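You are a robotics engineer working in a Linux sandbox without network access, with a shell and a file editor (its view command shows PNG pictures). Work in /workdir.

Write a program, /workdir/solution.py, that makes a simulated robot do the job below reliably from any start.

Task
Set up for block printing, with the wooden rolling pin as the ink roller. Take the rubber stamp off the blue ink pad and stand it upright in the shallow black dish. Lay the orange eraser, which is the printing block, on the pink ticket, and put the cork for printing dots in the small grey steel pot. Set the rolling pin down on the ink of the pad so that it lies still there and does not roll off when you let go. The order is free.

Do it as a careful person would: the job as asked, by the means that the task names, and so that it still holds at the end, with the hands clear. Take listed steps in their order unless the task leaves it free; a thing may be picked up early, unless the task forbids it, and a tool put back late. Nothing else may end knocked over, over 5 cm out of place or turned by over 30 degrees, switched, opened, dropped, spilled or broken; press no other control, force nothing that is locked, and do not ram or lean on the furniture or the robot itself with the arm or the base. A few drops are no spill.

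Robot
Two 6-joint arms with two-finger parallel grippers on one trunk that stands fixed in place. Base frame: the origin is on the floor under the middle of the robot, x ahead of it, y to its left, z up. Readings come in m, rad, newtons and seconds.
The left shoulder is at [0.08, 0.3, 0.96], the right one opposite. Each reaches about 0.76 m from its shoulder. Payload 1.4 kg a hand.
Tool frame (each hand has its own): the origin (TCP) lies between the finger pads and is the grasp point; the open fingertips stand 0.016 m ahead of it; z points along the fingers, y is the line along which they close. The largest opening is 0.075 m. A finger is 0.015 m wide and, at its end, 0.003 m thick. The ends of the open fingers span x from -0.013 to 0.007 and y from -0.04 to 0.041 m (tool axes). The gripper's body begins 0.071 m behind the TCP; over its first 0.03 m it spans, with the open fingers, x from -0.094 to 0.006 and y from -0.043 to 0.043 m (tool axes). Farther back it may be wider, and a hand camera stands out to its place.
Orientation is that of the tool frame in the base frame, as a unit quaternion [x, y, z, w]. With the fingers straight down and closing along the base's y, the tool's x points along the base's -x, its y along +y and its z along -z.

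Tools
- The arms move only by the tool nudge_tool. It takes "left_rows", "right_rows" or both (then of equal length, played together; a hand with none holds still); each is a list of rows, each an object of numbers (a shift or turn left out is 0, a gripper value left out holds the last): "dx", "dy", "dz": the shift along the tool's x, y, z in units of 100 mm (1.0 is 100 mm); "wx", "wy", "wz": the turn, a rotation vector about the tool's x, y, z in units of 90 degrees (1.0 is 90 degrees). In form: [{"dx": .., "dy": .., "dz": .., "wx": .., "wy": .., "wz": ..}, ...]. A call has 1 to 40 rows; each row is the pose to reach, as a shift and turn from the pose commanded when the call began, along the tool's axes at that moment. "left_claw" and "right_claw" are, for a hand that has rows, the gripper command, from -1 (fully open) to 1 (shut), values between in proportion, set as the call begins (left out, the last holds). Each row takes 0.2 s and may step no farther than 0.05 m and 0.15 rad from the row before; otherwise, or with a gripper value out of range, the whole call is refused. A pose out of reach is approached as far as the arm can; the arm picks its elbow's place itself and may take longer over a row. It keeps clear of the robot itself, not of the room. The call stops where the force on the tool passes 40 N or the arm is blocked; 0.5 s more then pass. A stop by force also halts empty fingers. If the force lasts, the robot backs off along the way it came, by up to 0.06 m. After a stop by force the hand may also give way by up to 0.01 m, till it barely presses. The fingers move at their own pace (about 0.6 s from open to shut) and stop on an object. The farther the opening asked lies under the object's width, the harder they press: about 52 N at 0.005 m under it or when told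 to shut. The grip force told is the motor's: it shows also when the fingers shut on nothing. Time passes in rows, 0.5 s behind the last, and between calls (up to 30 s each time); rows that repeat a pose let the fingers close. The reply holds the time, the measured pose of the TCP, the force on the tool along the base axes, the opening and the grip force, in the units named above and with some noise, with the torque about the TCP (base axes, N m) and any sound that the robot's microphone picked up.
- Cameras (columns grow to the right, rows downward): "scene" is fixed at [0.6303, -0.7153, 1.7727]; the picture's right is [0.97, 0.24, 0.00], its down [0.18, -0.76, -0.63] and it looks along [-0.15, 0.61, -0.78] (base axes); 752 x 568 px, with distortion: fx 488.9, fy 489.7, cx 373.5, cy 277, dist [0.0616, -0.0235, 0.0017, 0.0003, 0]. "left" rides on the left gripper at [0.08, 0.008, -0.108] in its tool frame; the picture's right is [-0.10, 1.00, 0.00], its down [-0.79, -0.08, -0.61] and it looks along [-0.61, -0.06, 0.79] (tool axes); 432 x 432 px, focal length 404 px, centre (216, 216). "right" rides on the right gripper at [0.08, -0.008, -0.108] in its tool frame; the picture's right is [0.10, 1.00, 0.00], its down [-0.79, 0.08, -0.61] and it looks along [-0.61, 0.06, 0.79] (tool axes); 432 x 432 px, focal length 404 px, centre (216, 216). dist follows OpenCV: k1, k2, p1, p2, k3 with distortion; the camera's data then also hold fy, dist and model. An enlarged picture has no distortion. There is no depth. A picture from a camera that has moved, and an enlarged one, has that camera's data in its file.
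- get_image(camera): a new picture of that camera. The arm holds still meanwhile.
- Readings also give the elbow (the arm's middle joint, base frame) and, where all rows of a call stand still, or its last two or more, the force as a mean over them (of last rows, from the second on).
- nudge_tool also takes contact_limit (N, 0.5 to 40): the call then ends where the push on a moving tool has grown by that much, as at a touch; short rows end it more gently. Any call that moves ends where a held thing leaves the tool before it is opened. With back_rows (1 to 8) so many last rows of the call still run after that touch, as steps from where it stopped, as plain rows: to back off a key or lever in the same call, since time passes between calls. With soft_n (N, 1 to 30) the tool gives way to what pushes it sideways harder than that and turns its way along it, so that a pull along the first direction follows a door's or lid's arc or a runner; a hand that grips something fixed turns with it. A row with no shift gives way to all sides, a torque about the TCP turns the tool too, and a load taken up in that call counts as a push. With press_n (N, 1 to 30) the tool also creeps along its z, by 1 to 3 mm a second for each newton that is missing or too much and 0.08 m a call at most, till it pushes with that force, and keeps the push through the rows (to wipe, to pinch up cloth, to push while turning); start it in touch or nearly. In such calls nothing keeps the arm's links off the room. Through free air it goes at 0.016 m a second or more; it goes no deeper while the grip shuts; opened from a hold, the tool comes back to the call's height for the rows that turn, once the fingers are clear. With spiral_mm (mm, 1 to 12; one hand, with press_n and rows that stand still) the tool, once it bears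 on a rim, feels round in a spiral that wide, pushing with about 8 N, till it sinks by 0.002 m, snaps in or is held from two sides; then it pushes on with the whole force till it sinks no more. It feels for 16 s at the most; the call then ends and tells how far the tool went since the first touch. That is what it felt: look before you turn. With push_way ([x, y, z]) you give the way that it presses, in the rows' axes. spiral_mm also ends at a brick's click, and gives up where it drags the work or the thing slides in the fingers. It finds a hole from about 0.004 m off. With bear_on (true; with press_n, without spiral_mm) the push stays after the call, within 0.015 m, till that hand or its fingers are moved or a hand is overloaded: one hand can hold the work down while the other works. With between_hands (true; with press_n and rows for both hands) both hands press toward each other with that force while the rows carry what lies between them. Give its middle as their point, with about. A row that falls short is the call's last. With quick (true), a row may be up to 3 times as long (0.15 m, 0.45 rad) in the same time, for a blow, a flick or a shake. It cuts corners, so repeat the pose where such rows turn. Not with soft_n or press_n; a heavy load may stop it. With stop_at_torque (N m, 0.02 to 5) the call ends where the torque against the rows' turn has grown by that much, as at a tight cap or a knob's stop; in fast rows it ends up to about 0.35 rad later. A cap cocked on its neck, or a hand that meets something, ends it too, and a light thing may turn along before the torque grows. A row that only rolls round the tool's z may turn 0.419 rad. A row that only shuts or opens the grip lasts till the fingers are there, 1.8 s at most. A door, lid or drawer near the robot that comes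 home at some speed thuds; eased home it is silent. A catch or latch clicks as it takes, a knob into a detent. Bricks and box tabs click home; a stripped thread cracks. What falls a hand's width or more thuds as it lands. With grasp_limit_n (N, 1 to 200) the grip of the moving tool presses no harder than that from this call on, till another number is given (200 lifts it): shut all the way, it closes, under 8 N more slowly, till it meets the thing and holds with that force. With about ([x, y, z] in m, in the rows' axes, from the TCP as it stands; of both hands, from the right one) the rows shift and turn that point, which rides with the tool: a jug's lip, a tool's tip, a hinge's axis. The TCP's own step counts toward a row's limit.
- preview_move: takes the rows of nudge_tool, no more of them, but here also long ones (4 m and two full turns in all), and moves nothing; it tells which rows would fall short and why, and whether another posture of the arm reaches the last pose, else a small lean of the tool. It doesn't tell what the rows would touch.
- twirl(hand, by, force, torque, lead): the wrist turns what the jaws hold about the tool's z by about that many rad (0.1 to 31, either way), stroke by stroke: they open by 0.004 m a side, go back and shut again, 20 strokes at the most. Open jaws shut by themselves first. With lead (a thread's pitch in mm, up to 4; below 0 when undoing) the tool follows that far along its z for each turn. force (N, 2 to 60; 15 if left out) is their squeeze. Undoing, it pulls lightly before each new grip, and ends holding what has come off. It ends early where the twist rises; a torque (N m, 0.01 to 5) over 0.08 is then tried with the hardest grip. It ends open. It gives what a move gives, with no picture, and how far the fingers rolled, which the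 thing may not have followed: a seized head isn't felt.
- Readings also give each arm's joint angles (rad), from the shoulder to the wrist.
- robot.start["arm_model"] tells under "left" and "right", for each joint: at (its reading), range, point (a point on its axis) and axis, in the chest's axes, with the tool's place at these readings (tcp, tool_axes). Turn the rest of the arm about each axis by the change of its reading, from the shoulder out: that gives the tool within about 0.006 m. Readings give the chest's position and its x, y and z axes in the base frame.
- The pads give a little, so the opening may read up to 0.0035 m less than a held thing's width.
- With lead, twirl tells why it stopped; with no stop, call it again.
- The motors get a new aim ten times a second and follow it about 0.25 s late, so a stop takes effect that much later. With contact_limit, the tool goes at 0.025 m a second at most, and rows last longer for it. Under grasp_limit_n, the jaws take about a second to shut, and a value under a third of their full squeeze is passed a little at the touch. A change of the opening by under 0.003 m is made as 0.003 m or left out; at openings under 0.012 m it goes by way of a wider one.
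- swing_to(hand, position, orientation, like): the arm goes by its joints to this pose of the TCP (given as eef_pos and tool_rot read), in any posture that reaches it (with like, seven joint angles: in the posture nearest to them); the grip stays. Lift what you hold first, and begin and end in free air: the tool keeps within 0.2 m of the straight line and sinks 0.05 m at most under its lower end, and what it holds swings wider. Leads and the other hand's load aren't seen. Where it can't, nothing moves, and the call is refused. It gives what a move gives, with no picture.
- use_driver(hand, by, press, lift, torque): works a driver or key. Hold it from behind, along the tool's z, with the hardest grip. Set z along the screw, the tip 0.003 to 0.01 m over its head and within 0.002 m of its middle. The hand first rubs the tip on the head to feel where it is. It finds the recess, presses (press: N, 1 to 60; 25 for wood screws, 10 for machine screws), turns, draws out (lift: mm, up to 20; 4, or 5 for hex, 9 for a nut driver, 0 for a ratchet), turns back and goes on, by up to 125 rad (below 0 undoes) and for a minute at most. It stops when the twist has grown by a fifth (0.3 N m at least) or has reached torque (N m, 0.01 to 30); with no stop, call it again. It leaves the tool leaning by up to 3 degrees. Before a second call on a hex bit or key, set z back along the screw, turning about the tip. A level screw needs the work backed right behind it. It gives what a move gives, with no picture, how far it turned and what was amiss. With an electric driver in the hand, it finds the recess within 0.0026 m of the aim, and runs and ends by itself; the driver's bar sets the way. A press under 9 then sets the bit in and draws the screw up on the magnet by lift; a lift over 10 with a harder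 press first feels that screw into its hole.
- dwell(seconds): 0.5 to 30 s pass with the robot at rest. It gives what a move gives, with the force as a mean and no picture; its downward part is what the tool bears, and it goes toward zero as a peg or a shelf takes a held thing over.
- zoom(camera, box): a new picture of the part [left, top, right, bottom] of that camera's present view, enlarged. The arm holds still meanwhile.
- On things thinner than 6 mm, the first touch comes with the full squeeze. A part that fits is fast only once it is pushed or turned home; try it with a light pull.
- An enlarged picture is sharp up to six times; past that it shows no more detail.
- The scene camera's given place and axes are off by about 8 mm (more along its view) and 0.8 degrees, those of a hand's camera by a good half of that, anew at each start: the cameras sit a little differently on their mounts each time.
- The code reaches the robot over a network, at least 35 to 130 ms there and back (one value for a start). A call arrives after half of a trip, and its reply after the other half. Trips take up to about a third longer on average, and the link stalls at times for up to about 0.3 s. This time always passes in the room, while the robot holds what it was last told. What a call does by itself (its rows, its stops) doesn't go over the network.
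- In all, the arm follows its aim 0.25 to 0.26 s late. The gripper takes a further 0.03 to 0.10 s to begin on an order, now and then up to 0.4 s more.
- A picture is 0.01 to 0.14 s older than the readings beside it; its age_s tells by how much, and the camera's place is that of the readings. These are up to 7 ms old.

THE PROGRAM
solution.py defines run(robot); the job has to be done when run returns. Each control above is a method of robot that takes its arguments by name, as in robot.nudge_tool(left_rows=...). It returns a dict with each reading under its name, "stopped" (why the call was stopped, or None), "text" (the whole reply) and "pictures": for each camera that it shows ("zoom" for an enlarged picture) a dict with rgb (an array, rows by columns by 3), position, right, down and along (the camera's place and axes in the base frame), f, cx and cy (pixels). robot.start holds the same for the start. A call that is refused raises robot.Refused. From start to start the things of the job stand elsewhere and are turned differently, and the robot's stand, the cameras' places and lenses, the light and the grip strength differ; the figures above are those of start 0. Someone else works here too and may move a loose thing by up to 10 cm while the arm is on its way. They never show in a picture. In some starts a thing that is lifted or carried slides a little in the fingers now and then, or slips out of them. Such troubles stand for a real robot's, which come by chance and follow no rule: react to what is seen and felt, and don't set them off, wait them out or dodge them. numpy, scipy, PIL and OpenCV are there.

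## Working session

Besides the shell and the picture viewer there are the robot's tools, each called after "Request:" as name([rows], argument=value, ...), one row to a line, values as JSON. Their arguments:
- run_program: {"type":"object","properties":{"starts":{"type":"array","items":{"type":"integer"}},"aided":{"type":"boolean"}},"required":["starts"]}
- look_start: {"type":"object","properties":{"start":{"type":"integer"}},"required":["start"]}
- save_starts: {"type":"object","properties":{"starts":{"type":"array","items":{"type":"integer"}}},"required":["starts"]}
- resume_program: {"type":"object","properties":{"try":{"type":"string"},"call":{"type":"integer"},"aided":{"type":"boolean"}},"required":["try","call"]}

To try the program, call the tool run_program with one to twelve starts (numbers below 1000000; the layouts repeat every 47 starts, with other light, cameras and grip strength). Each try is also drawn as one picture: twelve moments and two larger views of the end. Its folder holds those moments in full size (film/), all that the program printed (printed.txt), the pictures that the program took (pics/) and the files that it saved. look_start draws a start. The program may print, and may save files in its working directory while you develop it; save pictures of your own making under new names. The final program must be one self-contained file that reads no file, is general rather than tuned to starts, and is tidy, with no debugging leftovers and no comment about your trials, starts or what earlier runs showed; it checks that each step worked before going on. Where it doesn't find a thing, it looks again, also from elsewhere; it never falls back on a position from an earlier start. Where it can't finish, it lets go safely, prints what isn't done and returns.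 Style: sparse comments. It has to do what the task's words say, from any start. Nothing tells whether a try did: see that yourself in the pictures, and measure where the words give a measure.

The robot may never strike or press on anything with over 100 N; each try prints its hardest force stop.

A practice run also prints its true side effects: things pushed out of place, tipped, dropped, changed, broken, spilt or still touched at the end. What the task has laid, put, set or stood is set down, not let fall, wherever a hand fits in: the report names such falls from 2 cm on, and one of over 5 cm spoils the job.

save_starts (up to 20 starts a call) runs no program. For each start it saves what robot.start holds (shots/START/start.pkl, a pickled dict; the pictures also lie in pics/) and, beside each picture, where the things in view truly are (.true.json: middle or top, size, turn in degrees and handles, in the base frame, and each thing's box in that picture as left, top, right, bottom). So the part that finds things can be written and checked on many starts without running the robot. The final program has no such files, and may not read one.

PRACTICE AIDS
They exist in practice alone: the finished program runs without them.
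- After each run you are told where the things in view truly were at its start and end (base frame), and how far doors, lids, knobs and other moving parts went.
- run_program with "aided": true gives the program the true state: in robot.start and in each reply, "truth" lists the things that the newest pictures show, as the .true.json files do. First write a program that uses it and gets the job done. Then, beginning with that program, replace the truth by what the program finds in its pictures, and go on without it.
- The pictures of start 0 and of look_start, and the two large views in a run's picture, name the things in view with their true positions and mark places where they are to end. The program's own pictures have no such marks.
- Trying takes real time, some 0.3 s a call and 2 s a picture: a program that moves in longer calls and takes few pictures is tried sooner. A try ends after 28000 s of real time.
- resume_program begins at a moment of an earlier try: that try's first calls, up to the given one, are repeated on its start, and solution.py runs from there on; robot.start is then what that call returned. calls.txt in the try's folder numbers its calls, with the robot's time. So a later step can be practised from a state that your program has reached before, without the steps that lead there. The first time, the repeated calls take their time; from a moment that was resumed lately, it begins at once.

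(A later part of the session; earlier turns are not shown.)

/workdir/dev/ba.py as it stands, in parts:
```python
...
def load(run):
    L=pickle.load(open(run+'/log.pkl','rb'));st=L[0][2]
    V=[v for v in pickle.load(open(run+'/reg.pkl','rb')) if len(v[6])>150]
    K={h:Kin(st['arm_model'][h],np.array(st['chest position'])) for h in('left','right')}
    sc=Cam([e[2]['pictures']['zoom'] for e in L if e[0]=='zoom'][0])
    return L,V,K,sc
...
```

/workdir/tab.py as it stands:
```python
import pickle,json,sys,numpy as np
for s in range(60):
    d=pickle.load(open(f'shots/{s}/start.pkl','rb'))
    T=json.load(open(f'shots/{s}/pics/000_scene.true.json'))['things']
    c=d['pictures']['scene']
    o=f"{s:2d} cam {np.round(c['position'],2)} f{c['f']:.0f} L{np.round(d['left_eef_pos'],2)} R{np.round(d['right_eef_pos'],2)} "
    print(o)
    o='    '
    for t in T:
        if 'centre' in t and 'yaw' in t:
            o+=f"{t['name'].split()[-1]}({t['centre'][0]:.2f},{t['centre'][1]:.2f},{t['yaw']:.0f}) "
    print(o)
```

```bash
cd /workdir; cat dev/base.py dev/p3.py dev/reg.py dev/ba2.py dev/tfind.py
```

```text
import numpy as np, pickle, cv2
from scipy.spatial.transform import Rotation as Rot
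D=np.diag([-1.,1,-1])
def rv(v): return Rot.from_rotvec(v).as_matrix()
def logm(R): return Rot.from_matrix(R).as_rotvec()
class Kin:
    def __init__(s,m,chest):
        s.at=np.array(m['at']);s.rng=np.array(m['range']);s.pt=np.array(m['point'])+chest;s.ax=np.array(m['axis'])
        s.tcp=np.array(m['tcp'])+chest;s.R=Rot.from_matrix(np.array(m['tool_axes']).T).as_matrix()
        s.J=[0,1,3,4,5,6]
    def fk(s,q,jac=False):
        R=np.eye(3);t=np.zeros(3);A=[];P=[]
        for j in s.J:
            a=s.ax[j]/np.linalg.norm(s.ax[j])
            A.append(R@a);P.append(R@s.pt[j]+t)
            Rj=rv(a*(q[j]-s.at[j]))
            t=t+R@(s.pt[j]-Rj@s.pt[j]);R=R@Rj
        p=R@s.tcp+t
        if jac: return p,R@s.R,np.array([np.r_[np.cross(a,p-c),a] for a,c in zip(A,P)]).T,P
        return p,R@s.R
    def ik(s,p,R,q0=None):
        q=np.array(s.at if q0 is None else q0,float)
        for i in range(60):
            pp,RR,J,_=s.fk(q,True)
            e=np.r_[p-pp,0.2*logm(R@RR.T)]
            if np.linalg.norm(e)<1e-4:break
            J=J*np.array([1,1,1,.2,.2,.2])[:,None]
            dq=np.linalg.solve(J.T@J+1e-4*np.eye(6),J.T@e)
            dq*=min(1,0.4/np.abs(dq).max())
            q[s.J]+=dq;q=np.clip(q,s.rng[:,0],s.rng[:,1])
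        return q,np.linalg.norm(e)
def proj(c,P):
    d=np.array(P)-c['position'];x,y,z=d@c['right'],d@c['down'],d@c['along']
    return c['cx']+c['f']*x/z,c['cy']+c['f']*y/z
class Bot:
    def __init__(s,robot):
        s.r=robot;s.last=robot.start;s.log=[('start',{},robot.start)]
        s.k={h:Kin(robot.start['arm_model'][h],np.array(robot.start['chest position'])) for h in('left','right')}
        s.cmd={h:s.pose(h) for h in s.k}
    def pose(s,h): return np.array(s.last[h+'_eef_pos']),Rot.from_quat(s.last[h+'_tool_rot']).as_matrix()
    def q(s,h): return np.array(s.last[h+'_joint angles'])
    def call(s,n,**k):
        r=getattr(s.r,n)(**k);s.log.append((n,k,r,dict(s.cmd)))
        if 'left_eef_pos' in r or 'right_eef_pos' in r: s.last={**s.last,**r}
        return r
    def rows(s,h,poses,**k):
        p0,R0=s.cmd[h];rows=[]
        for p,R in poses:
            d=R0.T@(p-p0)/.1;w=logm(R0.T@R)/(np.pi/2)
            rows.append(dict(zip(['dx','dy','dz','wx','wy','wz'],map(float,np.r_[d,w]))))
        s.cmd[h]=poses[-1]
        r=s.call('nudge_tool',**{h+'_rows':rows},**k)
        p,R=s.pose(h)
        if r["stopped"] or k: print(h,np.round((p-poses[-1][0])*1e3,1),r[h+"_ft_force"],r["time"],r["stopped"])
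        return r
    def line(s,h,p,R=None,step=.035,**k):
        p0,R0=s.cmd[h];R=R0 if R is None else R;p=np.array(p);w=logm(R0.T@R)
        n=int(max(np.linalg.norm(p-p0)/step,np.linalg.norm(w)/.12))+1
        return s.rows(h,[(p0+(p-p0)*i/n,R0@rv(w*i/n)) for i in range(1,n+1)],**k)
    def joint(s,h,q,**k):
        K=s.k[h];q0,_=K.ik(*s.cmd[h],s.q(h));q=np.array(q)
        for n in range(1,41):
            P=[K.fk(q0+(q-q0)*i/n) for i in range(n+1)]
            if all(np.linalg.norm(a[0]-b[0])<.04 and np.linalg.norm(logm(a[1].T@b[1]))<.13 for a,b in zip(P,P[1:])):break
        return s.rows(h,P[1:],**k)
    def save(s): pickle.dump(s.log,open('log.pkl','wb'))
def run(robot):
    b=Bot(robot);c=robot.start['pictures']['scene']
    park=np.array([-1.4,-.25,0,1.1,1.2,1.57,0])
    for h in('left','right'):
        p,R=b.cmd[h]
        b.line(h,[p[0]-.02,p[1],1.025]);b.joint(h,park)
    for y in(-.42,-.14,.14,.42):
        u,v=proj(c,np.array([[x,y+d,.91] for x in(.35,.85) for d in(-.17,.17)]))
        b.call('zoom',camera='scene',box=[int(max(0,u.min())),int(max(0,v.min())),int(min(752,u.max())),int(min(568,v.max()))])
    for h in('left','right'):
        b.joint(h,[0,-.25,0,1.1,1.2,1.57,0])
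        for q in ([.3,.4,1,1.2,1.3,-1.9],[.8,.5,1.3,.65,2.4,-.9],[.6,0,1.5,1.2,2.3,-.6],[-.1,.4,1,1.3,.7,.8],[.4,.3,1,1.4,1.6,1],[.5,-.1,1.7,.7,1.5,1.7]):
            b.joint(h,np.insert(np.array(q),2,0));b.call('get_image',camera=h)
        b.joint(h,[0,-.25,0,1.1,1.2,1.57,0]);b.joint(h,park)
    b.save()
import sys;sys.path.insert(0,'/workdir/dev')
from base import *
from scipy.optimize import least_squares
Z=.91;X0,Y0,RES=.30,-.70,.001;NX,NY=720,1400
GX,GY=np.meshgrid(X0+RES*np.arange(NX),Y0+RES*np.arange(NY),indexing='ij')
class Cam:
    def __init__(s,pic,p=None,R=None):
        s.pic=pic;s.rgb=pic['rgb'];s.f=pic['f'];s.c=np.array([pic['cx'],pic['cy']])
        s.p=np.array(pic['position']) if p is None else p
        s.R=Rot.from_matrix(np.array([pic['right'],pic['down'],pic['along']]).T).as_matrix() if R is None else R
    def moved(s,x): return Cam(s.pic,s.p+x[:3],rv(x[3:])@s.R)
    def proj(s,P):
        d=(np.asarray(P)-s.p)@s.R
        return s.c-.5+s.f*d[...,:2]/np.maximum(d[...,2:],1e-4)
    def ray(s,uv):
        uv=np.asarray(uv,float);d=np.concatenate([(uv-s.c+.5)/s.f,np.ones(uv.shape[:-1]+(1,))],-1)@s.R.T
        return d
    def hit(s,uv,z=Z):
        d=s.ray(uv);return s.p+d*((z-s.p[2])/d[...,2:])
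def ortho(cam,mask=None,z=Z):
    P=np.stack([GX,GY,GX*0+z],-1);uv=cam.proj(P).astype('f4')
    im=cv2.remap(cam.rgb,uv[...,0],uv[...,1],cv2.INTER_LINEAR)
    m=np.ones(cam.rgb.shape[:2],'u1') if mask is None else mask.copy()
    m[:2]=m[-2:]=0;m[:,:2]=m[:,-2:]=0
    ok=cv2.remap(m,uv[...,0],uv[...,1],cv2.INTER_NEAREST)>0
    d=P-cam.p;r=np.linalg.norm(d,axis=-1);foot=r*r/cam.f/(cam.p[2]-z)
    return im,ok,foot
def woodmask(im,ok):
    g=cv2.GaussianBlur(im.astype('f4'),(0,0),1.5)+4;l=np.log(g)
    a=l[...,0]-l[...,1];b=l[...,1]-l[...,2]
    cand=ok&(a>.05)&(b>.1)&(a<.6)&(b<.8)
    if cand.sum()<500: return cand
    ma,mb=np.median(a[cand]),np.median(b[cand])
    return ok&(abs(a-ma)<.17)&(abs(b-mb)<.22)
def feat(im,m):
    g=np.log(im.astype('f4')[...,1:].mean(-1)+8);w=cv2.erode(m.astype('u1'),np.ones((3,3))).astype('f4')
    B=lambda a,s:cv2.GaussianBlur(a*w,(0,0),s)/(cv2.GaussianBlur(w,(0,0),s)+1e-4)
    h=B(g,1.0)-B(g,4.)
    h=np.clip(h/np.sqrt(B(h*h,10)+1e-5),-2.5,2.5)
    return h*w,w
def build(pics):
    acc=np.zeros((NX,NY,3),'f4');W=np.zeros((NX,NY),'f4')
    for p in pics:
        im,ok,foot=ortho(Cam(p));w=cv2.distanceTransform(ok.astype('u1'),2,3).clip(0,40)/foot**2*1e-6
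        acc+=im*w[...,None];W+=w
    return (acc/(W[...,None]+1e-9)).astype('u1'),W>0
def handmask(h):
    m=np.ones((432,432),'u1')
    for poly in([(0,225),(100,140),(125,150),(125,340),(432,340),(432,432),(0,432)],[(432,235),(335,145),(295,150),(290,432),(432,432)]):
        cv2.fillPoly(m,[np.array(poly)],0)
    return m
def matches(F,Wm,cam,mask,half,srch,step):
    im,ok,foot=ortho(cam,mask);ok&=foot<.004
    f,w=feat(im,woodmask(im,ok));out=[]
    S=cv2.boxFilter(w,-1,(2*half+1,)*2)
    for i in range(half+srch,NX-half-srch-1,step):
        for j in range(half+srch,NY-half-srch-1,step):
            if S[i,j]<.7:continue
            t=f[i-half:i+half+1,j-half:j+half+1];s=F[i-half-srch:i+half+srch+1,j-half-srch:j+half+srch+1]
            c=cv2.matchTemplate(s,t,cv2.TM_CCORR)/t.size
            a,b=np.unravel_index(c.argmax(),c.shape)
            if not(0<a<2*srch and 0<b<2*srch):continue
            n=c[a-1:a+2,b-1:b+2];g=np.array([n[2,1]-n[0,1],n[1,2]-n[1,0]])/2
            xy=(n[2,2]+n[0,0]-n[0,2]-n[2,0])/4
            H=-np.array([[n[2,1]+n[0,1]-2*n[1,1],xy],[xy,n[1,2]+n[1,0]-2*n[1,1]]])
            if np.linalg.det(H)<=0:continue
            d=np.clip(np.linalg.solve(H,g),-1,1)+[a-srch,b-srch]
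            P=np.array([GX[i,j],GY[i,j],Z])
            out.append(np.r_[cam.proj(P),P[:2]+d*RES,c[a,b]])
    return np.array(out).reshape(-1,5)
def register(F,Wm,cam0,mask,dbg=False):
    M=matches(F,Wm,cam0,mask,16,55,12)
    if len(M)<8:return None
    rng=np.random.default_rng(0)
    A=cam0.ray(M[:,:2]);A/=np.linalg.norm(A,axis=1)[:,None]
    B=np.c_[M[:,2:4],np.full(len(M),Z)]-cam0.p;B/=np.linalg.norm(B,axis=1)[:,None]
    best=(0,None)
    for it in range(1500):
        i=rng.choice(len(M),2,replace=False)
        if abs(A[i[0]]@A[i[1]]-B[i[0]]@B[i[1]])>.01 or A[i[0]]@A[i[1]]>.995:continue
        U,_,Vt=np.linalg.svd(B[i].T@A[i]);R=U@np.diag([1,1,np.linalg.det(U@Vt)])@Vt
        if np.trace(R)<2.95:continue
        inl=np.linalg.norm(A@R.T-B,axis=1)<.018
        if inl.sum()>best[0]:best=(inl.sum(),R,inl)
    if best[0]<5:return None
    x=np.r_[0,0,0,logm(best[1])];n0=(best[0],len(M));M=M[best[2]]
    for k,(srch,sc) in enumerate([(12,2),(6,1),(3,.5),(0,.5)]):
        f=lambda x:np.r_[((cam0.moved(x).hit(M[:,:2])[:,:2]-M[:,2:4])*[1e3,.5e3]).ravel()/sc,x[:3]/.03]
        x=least_squares(f,x,loss='cauchy',x_scale=.01).x
        if srch:
            M=matches(F,Wm,cam0.moved(x),mask,12,srch,12);M=M[M[:,4]>.3]
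            if len(M)<8:return None
    e=cam0.moved(x).hit(M[:,:2])[:,:2]-M[:,2:4];inl=np.linalg.norm(e*[1e3,.5e3],axis=1)<1
    return x,M[inl],n0,len(M),np.median(abs(e[inl]),0)*1e3
if __name__=='__main__':
    import time
    L=pickle.load(open(sys.argv[1]+'/log.pkl','rb'))
    zs=[e[2]['pictures']['zoom'] for e in L if e[0]=='zoom']
    im,ok=build(zs);F,Wm=feat(im,woodmask(im,ok))
    cv2.imwrite('dev/s.png',np.vstack([im[...,::-1],cv2.cvtColor((F*50+128).astype('u1'),8)]))
    out=[];last=None
    for e in L:
        r=e[2]
        if 'left_eef_pos' in r or 'right_eef_pos' in r: last={**(last or {}),**r}
        if e[0]=='get_image' and e[1]['camera']!='scene':
            h=e[1]['camera'];cam=Cam(r['pictures'][h]);t=time.time()
            o=register(F,Wm,cam,handmask(h))
            if o is None: print(h,'fail');continue
            x=o[0];Rt=Rot.from_quat(last[h+'_tool_rot']).as_matrix();pt=np.array(last[h+'_eef_pos'])
            dt=x[:3]+(rv(x[3:])-np.eye(3))@(pt-cam.p)
            print(h[0],np.round(last[h+'_joint angles'],1)[[0,1,3,4,5,6]],'dtcp',np.round(dt*1e3),'rot',np.round(np.degrees(x[3:]),1),o[2],len(o[1]),o[3],np.round(o[4],2),f'{time.time()-t:.1f}s')
            out.append((h,cam.pic,np.array(last[h+'_joint angles']),pt,Rt,x,o[1]))
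    pickle.dump(out,open(sys.argv[1]+'/reg.pkl','wb'))
from ba import *
def solve2(run):
    L,V,K,sc=load(run);rng=np.random.default_rng(0);DD=[]
    sg={}
    for h in K:
        prev=None
        for e in L:
            if e[0]=='nudge_tool' and h+'_rows' in e[1]:
                q=np.array(e[2][h+'_joint angles'])
                if prev is not None: s=np.clip(s+(q-prev)/.008,-1,1)
                else: s=q*0
                prev=q
            if e[0]=='get_image' and e[1]['camera']==h: sg[tuple(e[2]['pictures'][h]['position'])]=s[K[h].J]
    for h,pic,q,pt,Rt,x,M in V:
        M=M[rng.choice(len(M),60,replace=False)];c=Cam(pic);p,R,J,_=K[h].fk(q,True)
        J[:3]+=np.cross(J[3:].T,c.p-p).T
        DD.append((h,c,J,grav(K[h],q),Rt,M[:,:2],sc.proj(np.c_[M[:,2:4],np.full(len(M),Z)]),pt,q,sg[tuple(pic['position'])]))
    def pose(x,d):
        h,c,J,g,Rt=d[:5];a=x[6+24*(h=='right'):][:24]
        dq=a[:6]+a[12:18]*g+a[18:24]*d[9]
        return J@dq+np.r_[Rt@a[6:9],Rt@a[9:12]]
    sig=np.r_[[.02]*3,[.014]*3,np.tile(np.r_[[.03]*6,[.004]*3,[.008]*3,[.005]*6,[.01]*6],2)];N=54
    def f(x):
        s=sc.moved(x[:6]);o=[]
        for i,d in enumerate(DD):
            e=x[N+6*i:N+6+6*i]
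            o.append(((d[1].moved(pose(x,d)+e).hit(d[5])-s.hit(d[6]))[:,:2]*[1/.0003,1/.0008]).ravel())
            o.append(np.r_[e[:3]/.001,e[3:]/.002])
        return np.r_[np.concatenate(o),x[:N]/sig]
    x=np.zeros(N+6*len(DD))
    for it in range(4):
        r=f(x);Jm=np.array([(f(x+1e-6*e)-r)/1e-6 for e in np.eye(len(x))]).T
        x-=np.linalg.solve(Jm.T@Jm,Jm.T@r)
    print(run,'scene',x[:3]*1e3,np.degrees(x[3:6]),'rms',np.sqrt(np.mean(f(x)**2)))
    for k in(0,1):
        a=x[6+24*k:][:24];print(' dq',np.degrees(a[:6]),'mount',a[6:9]*1e3,np.degrees(a[9:12]),'\n   sag',np.degrees(a[12:18]),'lash',np.degrees(a[18:]))
    E=[]
    for i,d in enumerate(DD):
        e=x[N+6*i:N+6+6*i];et=e[:3]+np.cross(e[3:],d[7]-d[1].p);E.append(np.r_[et*1e3,np.degrees(e[3:])])
    print(' res std',np.std(E,0),'max',np.abs(E).max(0))
    return x,DD
if __name__=='__main__':
    pickle.dump({s:solve2(f'runs/008_start{s}') for s in(26,3,12)},open('dev/ba2.pkl','wb'))
import pickle,json,sys,time,glob
exec(''.join(open(f'src/{n}.py').read() for n in('a_geom','b_shapes','c_vision')))
np.set_printoptions(linewidth=200,suppress=True,precision=2)
NM={'ticket':'laundry ticket','pad':'ink pad_top','dish':'dark dish','pot':'small steel pot','pin':'rolling pin','stamp':'rubber stamp','eraser':'eraser','cork':'cork'}
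def truth(T): return {t['name']+('_top' if 'top' in t else ''):t for t in T}
def draw(view,things,im=None):
    im=view.rgb[...,::-1].copy() if im is None else im
    for t in things:
        if t.pose is None: continue
        P,N,W=t.outline(t.pose,view.pose.p);k=(W>0)&~hidden(P,view.pose.p,[(t,t.pose)])
        for u in view.project(P[k]): cv2.circle(im,(int(round(u[0])),int(round(u[1]))),1,(0,255,0),-1)
    return im
if __name__=='__main__':
  ims=[]
  for run in sys.argv[1:]:
    L=pickle.load(open(run+'/log.pkl','rb'));T=truth(L[0][2]['truth']);t0=time.time()
    v=mosaic([View.of(e[2]['pictures']['zoom']) for e in L if e[0]=='zoom'])
    th=make_things();o=run[9:]+' '
    for n,t in th.items():
        spots=grid(np.arange(.36,.84,.005),np.arange(-.62,.62,.005),[COUNTER])
        if n=='stamp': spots=grid(span(.02,.004),span(.02,.004),[.014])+th['pad'].pose.p
        r=search(t,v,spots,t.rests,[(x,x.pose) for x in th.values() if x.pose])
        if not r: o+=f'{n} NONE | ';continue
        t.pose=r[0][1];tr=T[NM[n]];e=(t.pose.p[:2]-tr.get('centre',tr.get('top'))[:2])*1e3
        sec=max([s for s,p in r if length(p.p-t.pose.p)>.025],default=0)
        o+=f'{n} {r[0][0]:.2f}/{sec:.2f} ({e[0]:.0f},{e[1]:.0f}) | '
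    print(o,f'{time.time()-t0:.0f}s')
    y0=max(int((th['pad'].pose.p[1]+.72)*1000)-380,0);ims.append(draw(v,th.values())[80:540,y0:y0+930])
  ims=[cv2.resize(i,(930,460)) for i in ims[:6]]
  if len(ims)==6:cv2.imwrite('dev/s.png',np.hstack([np.vstack(ims[:3]),np.vstack(ims[3:])]))
```

```bash
cd /workdir; python3 tab.py | head -60; cat dev/fing2.py dev/reach.py dev/ba.py; cat shots/0/pics/000_scene.true.json | head -c 2500
```

```text
 0 cam [ 0.63 -0.72  1.77] f489 L[0.31 0.3  0.89] R[ 0.3  -0.25  0.88] 
    stamp(0.51,-0.14,-90) dish(0.66,-0.36,-154) eraser(0.69,-0.05,161) ticket(0.61,0.12,-172) cork(0.49,-0.01,106) pot(0.45,0.20,119) pin(0.42,-0.14,-90) pad(0.55,-0.14,-90) 
 1 cam [ 0.36 -0.62  1.82] f635 L[0.31 0.3  1.03] R[ 0.24 -0.46  1.03] 
    stamp(0.51,-0.18,-90) dish(0.67,-0.33,-87) eraser(0.69,0.15,-155) ticket(0.57,0.04,128) cork(0.50,-0.08,-6) pot(0.44,0.11,-16) pin(0.41,-0.18,-92) pad(0.55,-0.18,-90) 
 2 cam [0.48 0.88 2.11] f725 L[0.31 0.3  0.88] R[ 0.31 -0.3   0.88] 
    stamp(0.51,0.08,-90) dish(0.56,-0.19,-100) eraser(0.69,0.25,29) ticket(0.60,0.43,57) cork(0.54,0.26,-149) pot(0.48,0.46,74) pin(0.42,0.08,-90) pad(0.55,0.08,-90) 
 3 cam [ 0.53 -0.94  2.08] f678 L[0.31 0.3  0.88] R[ 0.29 -0.38  0.88] 
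    stamp(0.51,-0.14,-90) dish(0.63,-0.39,-51) eraser(0.55,0.16,49) ticket(0.65,0.17,-122) cork(0.61,-0.02,135) pot(0.45,0.28,-32) pin(0.41,-0.13,-90) pad(0.55,-0.14,-90) 
 4 cam [ 0.59 -0.74  1.74] f530 L[0.31 0.3  1.03] R[ 0.24 -0.46  1.03] 
    stamp(0.51,-0.12,-90) dish(0.67,-0.31,67) eraser(0.74,0.16,5) ticket(0.59,0.20,-75) cork(0.40,0.06,51) pot(0.49,0.24,-102) pin(0.42,-0.23,-94) 
 5 cam [0.58 0.72 1.54] f624 L[0.31 0.3  0.88] R[ 0.3  -0.24  0.88] 
    stamp(0.51,-0.13,-90) dish(0.56,-0.36,-101) eraser(0.58,0.09,119) ticket(0.67,0.16,-177) cork(0.63,-0.02,-11) pot(0.51,0.29,137) pin(0.42,-0.13,-90) pad(0.55,-0.13,-90) 
 6 cam [ 0.78 -0.64  1.58] f545 L[0.31 0.3  0.89] R[ 0.3  -0.24  0.88] 
    stamp(0.51,-0.11,-90) dish(0.55,-0.26,88) eraser(0.66,0.11,-164) ticket(0.62,0.21,47) cork(0.54,0.07,114) pot(0.48,0.23,38) pin(0.42,-0.11,-90) pad(0.55,-0.11,-90) 
 7 cam [0.25 0.63 1.72] f587 L[0.3  0.24 0.89] R[ 0.3  -0.24  0.88] 
    stamp(0.51,-0.11,-90) dish(0.64,-0.32,149) eraser(0.52,0.10,70) ticket(0.58,0.29,-33) cork(0.62,-0.00,-51) pot(0.44,0.25,8) pin(0.42,-0.11,-90) pad(0.55,-0.11,-90) 
 8 cam [0.49 0.73 1.49] f595 L[0.31 0.3  0.89] R[ 0.31 -0.3   0.88] 
    stamp(0.51,-0.10,-90) dish(0.56,-0.27,90) eraser(0.63,0.02,-8) ticket(0.63,0.27,-166) cork(0.50,0.11,-87) pot(0.48,0.22,114) pin(0.42,-0.10,-90) pad(0.55,-0.10,-90) 
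 9 cam [ 0.7  -0.82  1.55] f536 L[0.3  0.3  0.89] R[ 0.3  -0.24  0.89] 
    stamp(0.51,-0.14,-90) dish(0.69,-0.33,90) eraser(0.60,-0.03,-13) ticket(0.66,0.21,-76) cork(0.56,0.14,120) pot(0.45,0.24,-19) pin(0.43,-0.14,-90) pad(0.55,-0.14,-90) 
10 cam [ 0.54 -0.52  1.8 ] f473 L[0.29 0.38 0.88] R[ 0.3  -0.3   0.88] 
    stamp(0.51,0.02,-90) dish(0.60,-0.23,56) eraser(0.70,0.16,-63) ticket(0.67,0.35,151) cork(0.59,0.26,5) pot(0.48,0.38,82) pin(0.41,0.09,-88) pad(0.55,0.02,-90) 
11 cam [ 0.55 -0.57  1.81] f485 L[0.3  0.3  0.89] R[ 0.31 -0.3   0.88] 
    stamp(0.51,-0.14,-90) dish(0.64,-0.30,-94) eraser(0.67,-0.03,132) ticket(0.61,0.11,111) cork(0.51,0.16,-169) pot(0.46,0.28,-73) pin(0.43,-0.06,87) pad(0.55,-0.14,-90) 
12 cam [0.57 0.66 1.73] f571 L[0.3  0.3  0.89] R[ 0.31 -0.3   0.88] 
    stamp(0.51,-0.09,-90) dish(0.67,-0.30,-162) eraser(0.61,0.13,131) ticket(0.62,0.30,-43) cork(0.49,0.08,-171) pot(0.48,0.21,67) pin(0.42,-0.09,-90) pad(0.55,-0.09,-90) 
13 cam [0.68 0.64 1.63] f717 L[0.31 0.3  0.89] R[ 0.31 -0.3   0.88] 
    stamp(0.57,-0.29,-90) dish(0.65,-0.46,-72) eraser(0.72,-0.21,-108) ticket(0.66,0.07,-137) cork(0.55,-0.09,50) pot(0.49,0.09,-37) pin(0.44,-0.25,89) pad(0.61,-0.29,-90) 
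14 cam [ 0.24 -0.72  1.6 ] f607 L[0.29 0.38 0.88] R[ 0.29 -0.38  0.88] 
    stamp(0.51,-0.16,-90) dish(0.55,-0.31,-87) eraser(0.66,0.12,139) ticket(0.54,0.01,-97) cork(0.46,0.10,118) pot(0.42,0.23,-93) pin(0.41,-0.15,-86) pad(0.55,-0.16,-90) 
15 cam [ 0.26 -0.55  1.78] f595 L[0.31 0.3  0.88] R[ 0.29 -0.38  0.88] 
    stamp(0.51,-0.16,-90) dish(0.57,-0.32,-90) eraser(0.67,0.15,104) ticket(0.56,0.06,4) cork(0.66,-0.05,-130) pot(0.47,0.18,3) pin(0.42,-0.15,-86) pad(0.55,-0.16,-90) 
16 cam [0.67 0.68 1.64] f610 L[0.3  0.3  0.88] R[ 0.3  -0.25  0.88] 
    stamp(0.51,-0.12,-90) dish(0.65,-0.30,-134) eraser(0.56,0.08,-125) ticket(0.60,0.27,-120) cork(0.57,-0.00,-69) pot(0.46,0.16,-103) pin(0.42,-0.12,-90) pad(0.55,-0.12,-90) 
17 cam [0.54 0.65 1.83] f536 L[0.31 0.3  0.89] R[ 0.31 -0.3   0.88] 
    stamp(0.57,0.01,-90) dish(0.66,-0.17,69) eraser(0.68,0.15,95) ticket(0.65,0.41,121) cork(0.55,0.10,77) pot(0.46,0.43,62) pin(0.48,0.01,-90) pad(0.60,0.01,-90) 
18 cam [ 0.49 -0.71  1.67] f566 L[0.29 0.38 0.88] R[ 0.31 -0.3   0.88] 
    stamp(0.51,-0.08,-90) dish(0.68,-0.27,87) eraser(0.62,0.14,-26) ticket(0.63,0.28,39) cork(0.50,-0.00,88) pot(0.43,0.28,-35) pin(0.42,-0.08,-90) pad(0.55,-0.08,-90) 
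19 cam [ 0.66 -0.54  1.84] f480 L[0.29 0.38 0.89] R[ 0.3  -0.25  0.88] 
    stamp(0.51,-0.13,-90) dish(0.61,-0.31,57) eraser(0.69,0.11,-177) ticket(0.61,0.21,116) cork(0.56,0.09,-78) pot(0.43,0.21,50) pin(0.42,-0.13,-90) pad(0.55,-0.13,-90) 
20 cam [ 0.4  -0.7   1.72] f577 L[0.29 0.38 0.88] R[ 0.29 -0.38  0.88] 
    stamp(0.55,-0.09,-90) dish(0.64,-0.29,22) eraser(0.64,0.09,4) ticket(0.63,0.18,173) cork(0.59,0.04,-123) pot(0.42,0.27,106) pin(0.43,-0.07,-97) pad(0.58,-0.09,-90) 
21 cam [ 0.64 -0.69  1.51] f566 L[0.31 0.3  0.89] R[ 0.31 -0.3   0.88] 
    stamp(0.51,0.01,-90) dish(0.59,-0.17,-76) eraser(0.51,0.14,-175) ticket(0.62,0.32,-85) cork(0.60,0.11,-30) pot(0.46,0.29,-66) pin(0.42,0.01,-90) pad(0.55,0.01,-90) 
22 cam [ 0.09 -0.57  1.72] f601 L[0.3  0.3  0.89] R[ 0.31 -0.3   0.88] 
    stamp(0.56,-0.09,-90) dish(0.61,-0.29,-104) eraser(0.66,0.09,-40) ticket(0.60,0.29,111) cork(0.54,0.15,-54) pot(0.45,0.18,142) pin(0.46,-0.10,-89) pad(0.60,-0.09,-90) 
23 cam [0.55 0.82 1.57] f592 L[0.31 0.3  0.88] R[ 0.29 -0.38  0.88] 
    stamp(0.51,-0.02,-90) dish(0.65,-0.26,40) eraser(0.67,0.08,-108) ticket(0.62,0.33,64) cork(0.51,0.15,-145) pot(0.51,0.34,81) pin(0.42,-0.05,87) pad(0.55,-0.02,-90) 
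24 cam [ 0.32 -0.72  1.65] f583 L[0.31 0.3  0.89] R[ 0.31 -0.3   0.88] 
    stamp(0.55,-0.09,-90) dish(0.62,-0.28,112) eraser(0.56,-0.00,176) ticket(0.62,0.26,95) cork(0.54,0.15,54) pot(0.48,0.33,-159) pin(0.46,-0.15,91) pad(0.58,-0.09,-90) 
25 cam [ 0.47 -0.68  1.62] f642 L[0.29 0.38 0.89] R[ 0.31 -0.3   0.88] 
    stamp(0.51,-0.02,-90) dish(0.69,-0.17,174) eraser(0.68,0.16,172) ticket(0.64,0.30,83) cork(0.49,0.15,-24) pot(0.42,0.27,123) pin(0.42,-0.02,-90) pad(0.55,-0.02,-90) 
26 cam [ 0.08 -0.4   1.84] f654 L[0.31 0.3  0.88] R[ 0.31 -0.3   0.88] 
    stamp(0.59,-0.14,-90) dish(0.67,-0.32,-173) eraser(0.70,-0.02,-59) ticket(0.64,0.23,1) cork(0.59,-0.03,147) pot(0.45,0.16,-34) pin(0.50,-0.14,-90) pad(0.62,-0.14,-90) 
27 cam [0.36 0.57 1.79] f599 L[0.29 0.37 0.89] R[ 0.31 -0.3   0.88] 
    stamp(0.51,-0.03,-90) dish(0.57,-0.22,-118) eraser(0.67,0.10,-20) ticket(0.57,0.28,-127) cork(0.55,0.14,-36) pot(0.43,0.29,-1) pin(0.42,-0.03,-90) pad(0.55,-0.03,-90) 
28 cam [0.59 0.59 1.7 ] f596 L[0.3  0.24 0.88] R[ 0.3  -0.25  0.88] 
    stamp(0.51,-0.13,-90) dish(0.58,-0.34,-150) eraser(0.64,-0.02,138) ticket(0.61,0.23,178) cork(0.53,-0.01,-21) pot(0.44,0.25,160) pin(0.42,-0.13,-90) pad(0.55,-0.13,-90) 
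29 cam [0.56 0.64 1.68] f576 L[0.31 0.3  0.88] R[ 0.3  -0.25  0.88] 
    stamp(0.51,-0.14,-90) dish(0.67,-0.31,75) eraser(0.66,0.11,-101) ticket(0.67,0.24,-49) cork(0.50,-0.01,15) pot(0.55,0.10,154) pin(0.42,-0.14,-90) pad(0.55,-0.14,-90) 
from ba2 import *
from scipy.ndimage import map_coordinates
C=[]
for s,(x,DD) in pickle.load(open('dev/ba2.pkl','rb')).items():
  for k,h in enumerate(('left','right')):
    ds=[d for d in DD if d[0]==h];a=x[6+24*k:][:24]
    im=np.mean([d[1].rgb for d in ds],0);c=ds[0][1];Rt=ds[0][4];pt=ds[0][7]
    C.append((Cam(c.pic,Rt.T@(c.p-pt)+a[6:9],rv(a[9:12])@Rt.T@c.R),im.mean(-1),im))
def verts(m): return np.array([[-33,m[0],-13],[-14,m[1],8],[-6,37.5,16],[5.7,m[2],16],[6.3,m[3],15.7],[6.3+.13*(15.7-m[6]),m[4],m[6]],[12.2,m[5],-30]])*1e-3
def samples(m):
    V=verts(m);P=[];Tn=[]
    for sg in(-1,1):
        for a,b,n in zip(V,V[1:],(8,4,5,2,7,7)):
            for t in (np.arange(n)+.5)/n:P.append((a+(b-a)*t)*[1,sg,1]);Tn.append((b-a)*[1,sg,1]*sg)
    return np.array(P),np.array(Tn)
m=np.array([37.8,37.5,37.7,39.3,40.5,48,-10,0]);tr=np.zeros((6,3))
for it,w in enumerate([14,8,5,3,3,2,2,2,2]):
    obs=[]
    for (c,g,_),t in zip(C,tr):
        P,Tn=samples(m);P=P+t;uv=c.proj(P);d=c.proj(P+Tn*.01)-uv;n=np.c_[-d[:,1],d[:,0]];n/=np.linalg.norm(n,axis=1)[:,None]
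        k=np.arange(-w,w+.01,.25);S=uv[:,None]+k[:,None]*n[:,None]
        G=cv2.GaussianBlur(g,(0,0),.7);f=lambda S:map_coordinates(G,[S[...,1],S[...,0]],order=3)
        e=abs(f(S+n[:,None]*.5)-f(S-n[:,None]*.5));obs.append((uv+k[e.argmax(1)][:,None]*n,n))
    def F(z):
        P,_=samples(z[:8]);T=z[8:].reshape(6,3)*1e-3
        return np.concatenate([((c.proj(P+t)-o)*n).sum(1) for (c,_,_),t,(o,n) in zip(C,T,obs)]+[z[8:]/3])
    r=least_squares(F,np.r_[m,tr.ravel()*1e3],loss='soft_l1');m=r.x[:8];tr=r.x[8:].reshape(6,3)*1e-3
    print(m,np.std(r.fun[:-18]))
print(tr*1e3)
ims=[]
for (c,g,im),t in zip(C[:2],tr):
    im=cv2.resize((255*(im[130:300,:,::-1]/255)**.6).astype('u1'),None,fx=3,fy=3,interpolation=cv2.INTER_CUBIC)
    for u in (c.proj(samples(m)[0]+t)-[0,130]+.5)*3-.5:cv2.circle(im,(int(round(u[0])),int(round(u[1]))),1,(0,255,0),-1)
    ims.append(im)
cv2.imwrite('dev/s.png',np.vstack(ims))
import pickle,json
exec(open('src/a_geom.py').read()+open('src/d_kin.py').read())
np.set_printoptions(linewidth=200,suppress=True,precision=3)
d=pickle.load(open('shots/0/start.pkl','rb'))
K={h:Linkage(d['arm_model'][h],np.array(d['chest position'])) for h in SIDES}
for k in K.values():
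    q=np.random.default_rng(0).uniform([-1,0,.5,-1.2,.6,-2],[1,1,2,1.2,2.5,2],(500,6))
    P=k.forward(q);q2,_=k.solve(P);print(k.links,k.centre,k.signs,k.zero,np.median(abs(q2-q),0),np.percentile(length(k.forward(q2).p-P.p),[50,90]))
def best(P,yaws,dys,lowtip,maxlean=40):
    G=grid(yaws,dys*DEG,span(80,2.5)*DEG,span(maxlean,2.5)*DEG)
    R=about(UP,G[:,0]+G[:,1])@about(EX,G[:,3])@about(EY,-G[:,2])@DOWN
    tips=np.array([[.006,0,.016],[-.006,0,.016],[-.047,0,-.028]])
    p=np.tile(P,(len(G),1));p[:,2]=lowtip+.011*abs(np.sin(G[:,3]))-(R@tips.T)[:,2].min(1)
    T=Pose(p,R);pts=T.apply(np.array([[.089,0,-.119],[-.1,.05,-.06],[-.1,-.05,-.06],[.017,.05,-.06],[.017,-.05,-.06]]))
    clear=(pts[...,2]-[.02,0,0,0,0]).min(1)>.918
    out=[]
    for h,k in K.items():
        q,sl=k.solve(T);ok=clear&(sl>.006)&((q>k.range[:,0]+.08)&(q<k.range[:,1]-.08)).all(1)
        c=np.where(ok,abs(G[:,3])/DEG+abs(G[:,1])/DEG*.3+abs(G[:,2])/DEG*.1,1e9);i=c.argmin()
        out.append((c[i],h[0],np.round(G[i,1:]/DEG)))
    return out
for s in range(47):
    T={t['name']:t for t in json.load(open(f'shots/{s}/pics/000_scene.true.json'))['things'] if 'yaw' in t and 'centre' in t}
    e=T['eraser'];y=e['yaw']*DEG;f=lambda o:' '.join(f'{h}{g}' for c,h,g in o if c<1e8) or '--'
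    a=best(e['centre'],y+np.array([0,np.pi]),span(30,10),.912);b=best(e['centre'],y+np.array([.5,1.5])*np.pi,span(10,5),.912,5)
    t=best(T['laundry ticket']['centre'],span(180,10)*DEG,np.zeros(1),.913)
    print(s,e['centre'][:2],'side',f(a),'| end',f(b),'| tick',f([min(t,key=lambda o:o[0])]))
from reg import *
np.set_printoptions(linewidth=200,suppress=True,precision=2)
def load(run):
    L=pickle.load(open(run+'/log.pkl','rb'));st=L[0][2]
    V=[v for v in pickle.load(open(run+'/reg.pkl','rb')) if len(v[6])>150]
    K={h:Kin(st['arm_model'][h],np.array(st['chest position'])) for h in('left','right')}
    sc=Cam([e[2]['pictures']['zoom'] for e in L if e[0]=='zoom'][0])
    return L,V,K,sc
def grav(K,q):
    p,R,J,P=K.fk(q,True)
    ms=[(1,(P[1]+P[2])/2,1.0),(2,(P[2]+P[3])/2,.9),(3,P[4],.45),(4,P[5],.4),(5,p+R@[-.04,0,-.09],.65)]
    return np.array([sum(np.cross(c-P[j],[0,0,-9.81*m])@J[3:,j] for k,c,m in ms if k>=j) for j in range(6)])
def solve(run,sag=True,show=True):
    L,V,K,sc=load(run);rng=np.random.default_rng(0);DD=[]
    for h,pic,q,pt,Rt,x,M in V:
        M=M[rng.choice(len(M),60,replace=False)];c=Cam(pic);p,R,J,_=K[h].fk(q,True)
        J[:3]+=np.cross(J[3:].T,c.p-p).T
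        DD.append((h,c,J,grav(K[h],q),Rt,M[:,:2],sc.proj(np.c_[M[:,2:4],np.full(len(M),Z)]),pt,q))
    def pose(x,d):
        h,c,J,g,Rt=d[:5];a=x[6+18*(h=='right'):][:18]
        dq=a[:6]+a[12:18]*g*sag
        return J@dq+np.r_[Rt@a[6:9],Rt@a[9:12]]
    sig=np.r_[[.012]*3,[.014]*3,np.tile(np.r_[[.03]*6,[.004]*3,[.008]*3,[.02]*6],2)]
    def f(x):
        s=sc.moved(x[:6]);o=[]
        for i,d in enumerate(DD):
            e=x[42+6*i:48+6*i]
            o.append(((d[1].moved(pose(x,d)+e).hit(d[5])-s.hit(d[6]))[:,:2]*[1/.0003,1/.0008]).ravel())
            o.append(np.r_[e[:3]/.002,e[3:]/.005])
        return np.r_[np.concatenate(o),x[:42]/sig]
    x=np.zeros(42+6*len(DD))
    for it in range(4):
        r=f(x);Jm=np.array([(f(x+1e-6*e)-r)/1e-6 for e in np.eye(len(x))]).T
        x-=np.linalg.solve(Jm.T@Jm,Jm.T@r)
    print(run,'scene',x[:3]*1e3,np.degrees(x[3:6]),'rms',np.sqrt(np.mean(f(x)**2)))
    for k in(0,1):
        a=x[6+18*k:][:18];print(' dq',np.degrees(a[:6]),'mount',a[6:9]*1e3,np.degrees(a[9:12]),'sag deg/Nm',np.degrees(a[12:]))
    E=[]
    for i,d in enumerate(DD):
        e=x[42+6*i:48+6*i];t=pose(x,d)+e
        dt=t[:3]+np.cross(t[3:],d[7]-d[1].p);et=e[:3]+np.cross(e[3:],d[7]-d[1].p)
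        E.append(np.r_[et*1e3,np.degrees(e[3:])])
        if show:print(d[0][0],'g',d[3][1:],'dtcp',dt*1e3,np.degrees(t[3:]),'res',et*1e3,np.degrees(e[3:]),'resq',np.degrees(np.linalg.lstsq(d[2]*np.c_[[1,1,1,.3,.3,.3]],e*[1,1,1,.3,.3,.3],rcond=.03)[0]))
    print(' res std',np.std(E,0),'max',np.abs(E).max(0))
    return x
if __name__=='__main__':
    for s in(26,3,12): solve(f'runs/008_start{s}',False,False);solve(f'runs/008_start{s}',True,s==3)
{"time_s": 0.0, "things": [{"name": "rubber stamp", "centre": [0.514, -0.143, 0.963], "size": [0.062, 0.032, 0.078], "yaw": -90.0, "tilt": 0, "foot_top_z": [0.924, 1.002], "handles": [[0.514, -0.143, 0.985]], "box": [375, 297, 395, 335]}, {"name": "dark dish", "centre": [0.662, -0.364, 0.926], "size": [0.15, 0.15, 0.032], "yaw": -154.0, "tilt": 0, "foot_top_z": [0.91, 0.942], "box": [395, 395, 487, 486]}, {"name": "eraser", "centre": [0.694, -0.046, 0.916], "size": [0.062, 0.022, 0.012], "yaw": 161.0, "tilt": 0, "foot_top_z": [0.91, 0.922], "box": [461, 294, 491, 316]}, {"name": "laundry ticket", "centre": [0.609, 0.122, 0.911], "size": [0.127, 0.076, 0.002], "yaw": -172.0, "tilt": 0, "foot_top_z": [0.91, 0.912], "box": [420, 233, 475, 258]}, {"name": "cork", "centre": [0.491, -0.006, 0.92], "size": [0.019, 0.04, 0.022], "yaw": 106.0, "tilt": 30, "foot_top_z": [0.905, 0.934], "box": [379, 269, 398, 279]}, {"name": "small steel pot", "centre": [0.446, 0.196, 0.943], "size": [0.08, 0.08, 0.065], "yaw": 119.0, "tilt": 0, "foot_top_z": [0.91, 0.975], "box": [371, 184, 406, 224]}, {"name": "rolling pin", "centre": [0.425, -0.143, 0.938], "size": [0.42, 0.055, 0.055], "yaw": -90.0, "tilt": 0, "foot_top_z": [0.91, 0.965], "handles": [[0.425, 0.027, 0.938], [0.426, -0.313, 0.938]], "box": [309, 239, 372, 405]}, {"name": "ink pad", "top":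 [0.514, -0.143, 0.924], "size": [0.096, 0.058], "yaw": -90.0}, {"name": "ink pad", "centre": [0.55, -0.143, 0.918], "size": [0.11, 0.144, 0.016], "yaw": -90.0, "tilt": 0, "foot_top_z": [0.91, 0.926], "box": [362, 300, 440, 358]}, {"name": "cupboard door", "centre": [0.427, -0.145, 0.51], "handles": [[0.38, -0.423, 0.746]], "moves": "turns", "axis": [0.0, 0.0, -1.0], "pivot": [0.418, 0.17, 0.509], "now": 0.0, "shut_open": [0.0, 94.0]}]}
```

View /workdir/start0/pics/000_scene.png

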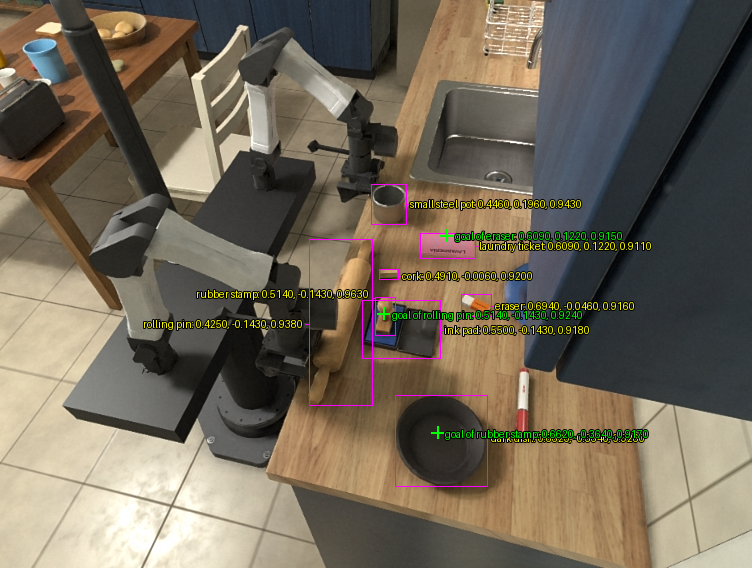

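```bash
cd /workdir; python3 tab.py | tail -n +61 | head -34 | grep -v cam; cat > /tmp/a.py <<'E'
import pickle,numpy as np,cv2
L=pickle.load(open('runs/009_start9/log.pkl','rb'))
g=[e for e in L if e[0]=='get_image']
print({k:v for k,v in g[0][2]['pictures']['left'].items() if k!='rgb'}); print(g[0][2].keys())
n=[e for e in L if e[0]=='nudge_tool'][5]; print({k:v for k,v in n[2].items() if k not in('pictures','truth')})
print({k:v for k,v in L[0][2]['arm_model']['left'].items()})
cv2.imwrite('dev/s.png',np.hstack([e[2]['pictures'][e[1]['camera']]['rgb'][...,::-1] for e in (g[0],g[3],g[8])]))
E
python3 /tmp/a.py
```

```text
    stamp(0.51,-0.15,-90) dish(0.65,-0.37,95) eraser(0.63,-0.00,-128) ticket(0.65,0.23,60) cork(0.52,-0.03,133) pot(0.47,0.26,172) pin(0.42,-0.15,-90) pad(0.55,-0.15,-90) 
    stamp(0.51,-0.15,-90) dish(0.61,-0.31,-85) eraser(0.65,-0.05,-177) ticket(0.65,0.22,178) cork(0.49,-0.06,106) pot(0.53,0.23,-129) pin(0.42,-0.15,-90) pad(0.55,-0.15,-90) 
    stamp(0.51,0.12,-90) dish(0.55,-0.13,96) eraser(0.72,0.21,82) ticket(0.62,0.40,-152) cork(0.51,0.25,120) pot(0.42,0.49,144) pin(0.40,0.20,-91) 
    stamp(0.51,-0.16,-90) dish(0.63,-0.40,84) eraser(0.66,0.04,77) ticket(0.63,0.17,-5) cork(0.63,-0.02,84) pot(0.48,0.26,-20) pin(0.42,-0.16,-90) pad(0.55,-0.16,-90) 
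    stamp(0.51,-0.03,-90) dish(0.57,-0.24,-1) eraser(0.66,0.14,-36) ticket(0.58,0.27,95) cork(0.55,0.10,-59) pot(0.42,0.33,164) pin(0.42,-0.03,-90) pad(0.55,-0.03,-90) 
    stamp(0.51,-0.25,-90) dish(0.61,-0.41,-79) eraser(0.70,-0.16,40) ticket(0.68,0.10,88) cork(0.55,-0.08,45) pot(0.48,0.16,-9) pin(0.42,-0.25,-90) pad(0.55,-0.25,-90) 
    stamp(0.51,-0.01,-90) dish(0.65,-0.19,58) eraser(0.65,0.15,68) ticket(0.52,0.39,8) cork(0.57,0.09,83) pot(0.57,0.26,-71) pin(0.42,-0.01,-90) pad(0.55,-0.01,-90) 
    stamp(0.51,-0.12,-90) dish(0.67,-0.30,-69) eraser(0.64,0.03,142) ticket(0.65,0.20,-115) cork(0.56,0.01,-59) pot(0.52,0.16,-72) pin(0.42,-0.12,-90) pad(0.55,-0.12,-90) 
    stamp(0.51,-0.09,-90) dish(0.59,-0.31,132) eraser(0.67,0.06,-66) ticket(0.61,0.18,76) cork(0.47,0.17,177) pot(0.43,0.26,15) pin(0.40,-0.09,-92) pad(0.55,-0.09,-90) 
    stamp(0.51,-0.06,-90) dish(0.61,-0.30,173) eraser(0.63,0.05,86) ticket(0.68,0.24,69) cork(0.48,0.09,-135) pot(0.47,0.34,-20) pin(0.41,-0.10,-88) pad(0.55,-0.06,-90) 
    stamp(0.51,-0.09,-90) dish(0.60,-0.39,-135) eraser(0.58,0.07,-46) ticket(0.65,0.23,122) cork(0.47,0.16,-72) pot(0.41,0.25,78) pin(0.42,-0.09,-90) pad(0.55,-0.09,-90) 
    stamp(0.51,-0.19,-90) dish(0.62,-0.34,92) eraser(0.61,-0.10,15) ticket(0.66,0.04,172) cork(0.52,0.01,-141) pot(0.52,0.20,-47) pin(0.40,-0.20,90) pad(0.55,-0.19,-90) 
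    stamp(0.51,-0.27,-90) dish(0.57,-0.43,-90) eraser(0.70,-0.17,133) ticket(0.66,0.02,97) cork(0.51,-0.16,61) pot(0.53,0.08,-95) pin(0.43,-0.27,-90) pad(0.55,-0.27,-90) 
    stamp(0.51,-0.07,-90) dish(0.66,-0.25,-15) eraser(0.65,0.11,120) ticket(0.58,0.28,149) cork(0.62,0.18,-70) pot(0.43,0.35,7) pin(0.42,-0.10,-94) pad(0.55,-0.07,-90) 
    stamp(0.51,-0.04,-90) dish(0.64,-0.20,82) eraser(0.70,0.13,102) ticket(0.57,0.25,113) cork(0.57,0.16,170) pot(0.44,0.29,61) pin(0.42,-0.08,96) pad(0.55,-0.04,-90) 
    stamp(0.51,-0.16,-90) dish(0.57,-0.31,-2) eraser(0.75,-0.05,7) ticket(0.64,0.24,-86) cork(0.56,-0.02,73) pot(0.48,0.26,177) pin(0.41,-0.21,94) pad(0.55,-0.16,-90) 
    stamp(0.55,0.01,-90) dish(0.67,-0.20,-168) eraser(0.67,0.13,-146) ticket(0.62,0.34,107) cork(0.49,0.22,-82) pot(0.48,0.43,100) pin(0.42,-0.04,88) pad(0.58,0.01,-90) 
{'position': array([0.5427, 0.2526, 1.1952]), 'right': array([ 0.5731, -0.5863,  0.5725]), 'down': array([-0.8117, -0.3102,  0.4949]), 'along': array([-0.1126, -0.7484, -0.6536]), 'f': 404.1, 'cx': 216.0, 'cy': 216.0, 'age_s': 0.039}
dict_keys(['stopped', 'text', 'taken', 'truth', 'pictures'])
{'stopped': None, 'text': "time: 17.7\nleft_eef_pos: [0.528, 0.1535, 1.1058]\nleft_tool_rot: [0.864, 0.404, 0.104, 0.281]\nleft_ft_force: [1.9, 0.6, 2.1]\nleft_ft_torque: [0.07, 0.09, 0.02]\nleft_finger_gap: 0.075\nleft_gripper_force: 0.0\nleft_joint angles: [0.295, 0.386, 0.0, 1.007, 1.196, 1.304, -1.894]\nleft_elbow: [0.1741, 0.2648, 1.2051]\nright_eef_pos: [0.1106, -0.5895, 1.2687]\nright_tool_rot: [0.553, 0.657, -0.328, 0.394]\nright_ft_force: [0.7, 0.3, 0.5]\nright_ft_torque: [0.05, 0.01, -0.03]\nright_finger_gap: 0.075\nright_gripper_force: 0.1\nright_joint angles: [-1.401, -0.244, 0.0, 1.103, 1.204, 1.566, 0.003]\nright_elbow: [0.053, -0.2569, 1.2159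]\nleft joints allow a turn about the tool's z of: [0.0, -0.873]\nchest position: [0.0001, -0.0, 0.9599]\nchest axes: [[1.0, 0.0, 0.0], [0.0, 1.0, 0.0], [0.0, 0.0, 1.0]]", 'time': 17.7, 'left_eef_pos': [0.528, 0.1535, 1.1058], 'left_tool_rot': [0.864, 0.404, 0.104, 0.281], 'left_ft_force': [1.9, 0.6, 2.1], 'left_ft_torque': [0.07, 0.09, 0.02], 'left_finger_gap': 0.075, 'left_gripper_force': 0.0, 'left_joint angles': [0.295, 0.386, 0.0, 1.007, 1.196, 1.304, -1.894], 'left_elbow': [0.1741, 0.2648, 1.2051], 'right_eef_pos': [0.1106, -0.5895, 1.2687], 'right_tool_rot': [0.553, 0.657, -0.328, 0.394], 'right_ft_force': [0.7, 0.3, 0.5], 'right_ft_torque': [0.05, 0.01, -0.03], 'right_finger_gap': 0.075, 'right_gripper_force': 0.1, 'right_joint angles': [-1.401, -0.244, 0.0, 1.103, 1.204, 1.566, 0.003], 'right_elbow': [0.053, -0.2569, 1.2159], "left joints allow a turn about the tool's z of": [0.0, -0.873], 'chest position': [0.0001, -0.0, 0.9599], 'chest axes': [[1.0, 0.0, 0.0], [0.0, 1.0, 0.0], [0.0, 0.0, 1.0]]}
{'at': [0.00593, 0.13265, 0.0, 2.05827, 0.95574, 1.56347, -0.00506], 'range': [[-2.58309, 3.01942], [-1.53589, 2.05949], [0.0, 0.0], [0.03491, 3.05433], [-1.53589, 1.53589], [0.03491, 3.10669], [-2.05949, 2.05949]], 'point': [[0.06, 0.3, -0.0409], [0.08, 0.2999, 0.0], [0.08, 0.2999, 0.0], [0.1149, 0.2996, 0.2617], [0.3492, 0.2982, 0.1681], [0.3883, 0.298, 0.0939], [0.3486, 0.298, 0.0588]], 'axis': [[0.0, 0.0, -1.0], [0.006, 1.0, 0.0], [0.0, 0.0, 0.0], [0.006, 1.0, 0.0], [0.006, 1.0, 0.0], [1.0, -0.006, -0.005], [0.005, 0.0072, 1.0]], 'slides': [False, False, False, False, False, False, False], 'tcp': [0.3039, 0.2976, -0.0719], 'tool_axes': [[-0.9999, 0.0111, 0.005], [0.0111, 0.9999, -0.0073], [-0.005, -0.0072, -1.0]]}
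```

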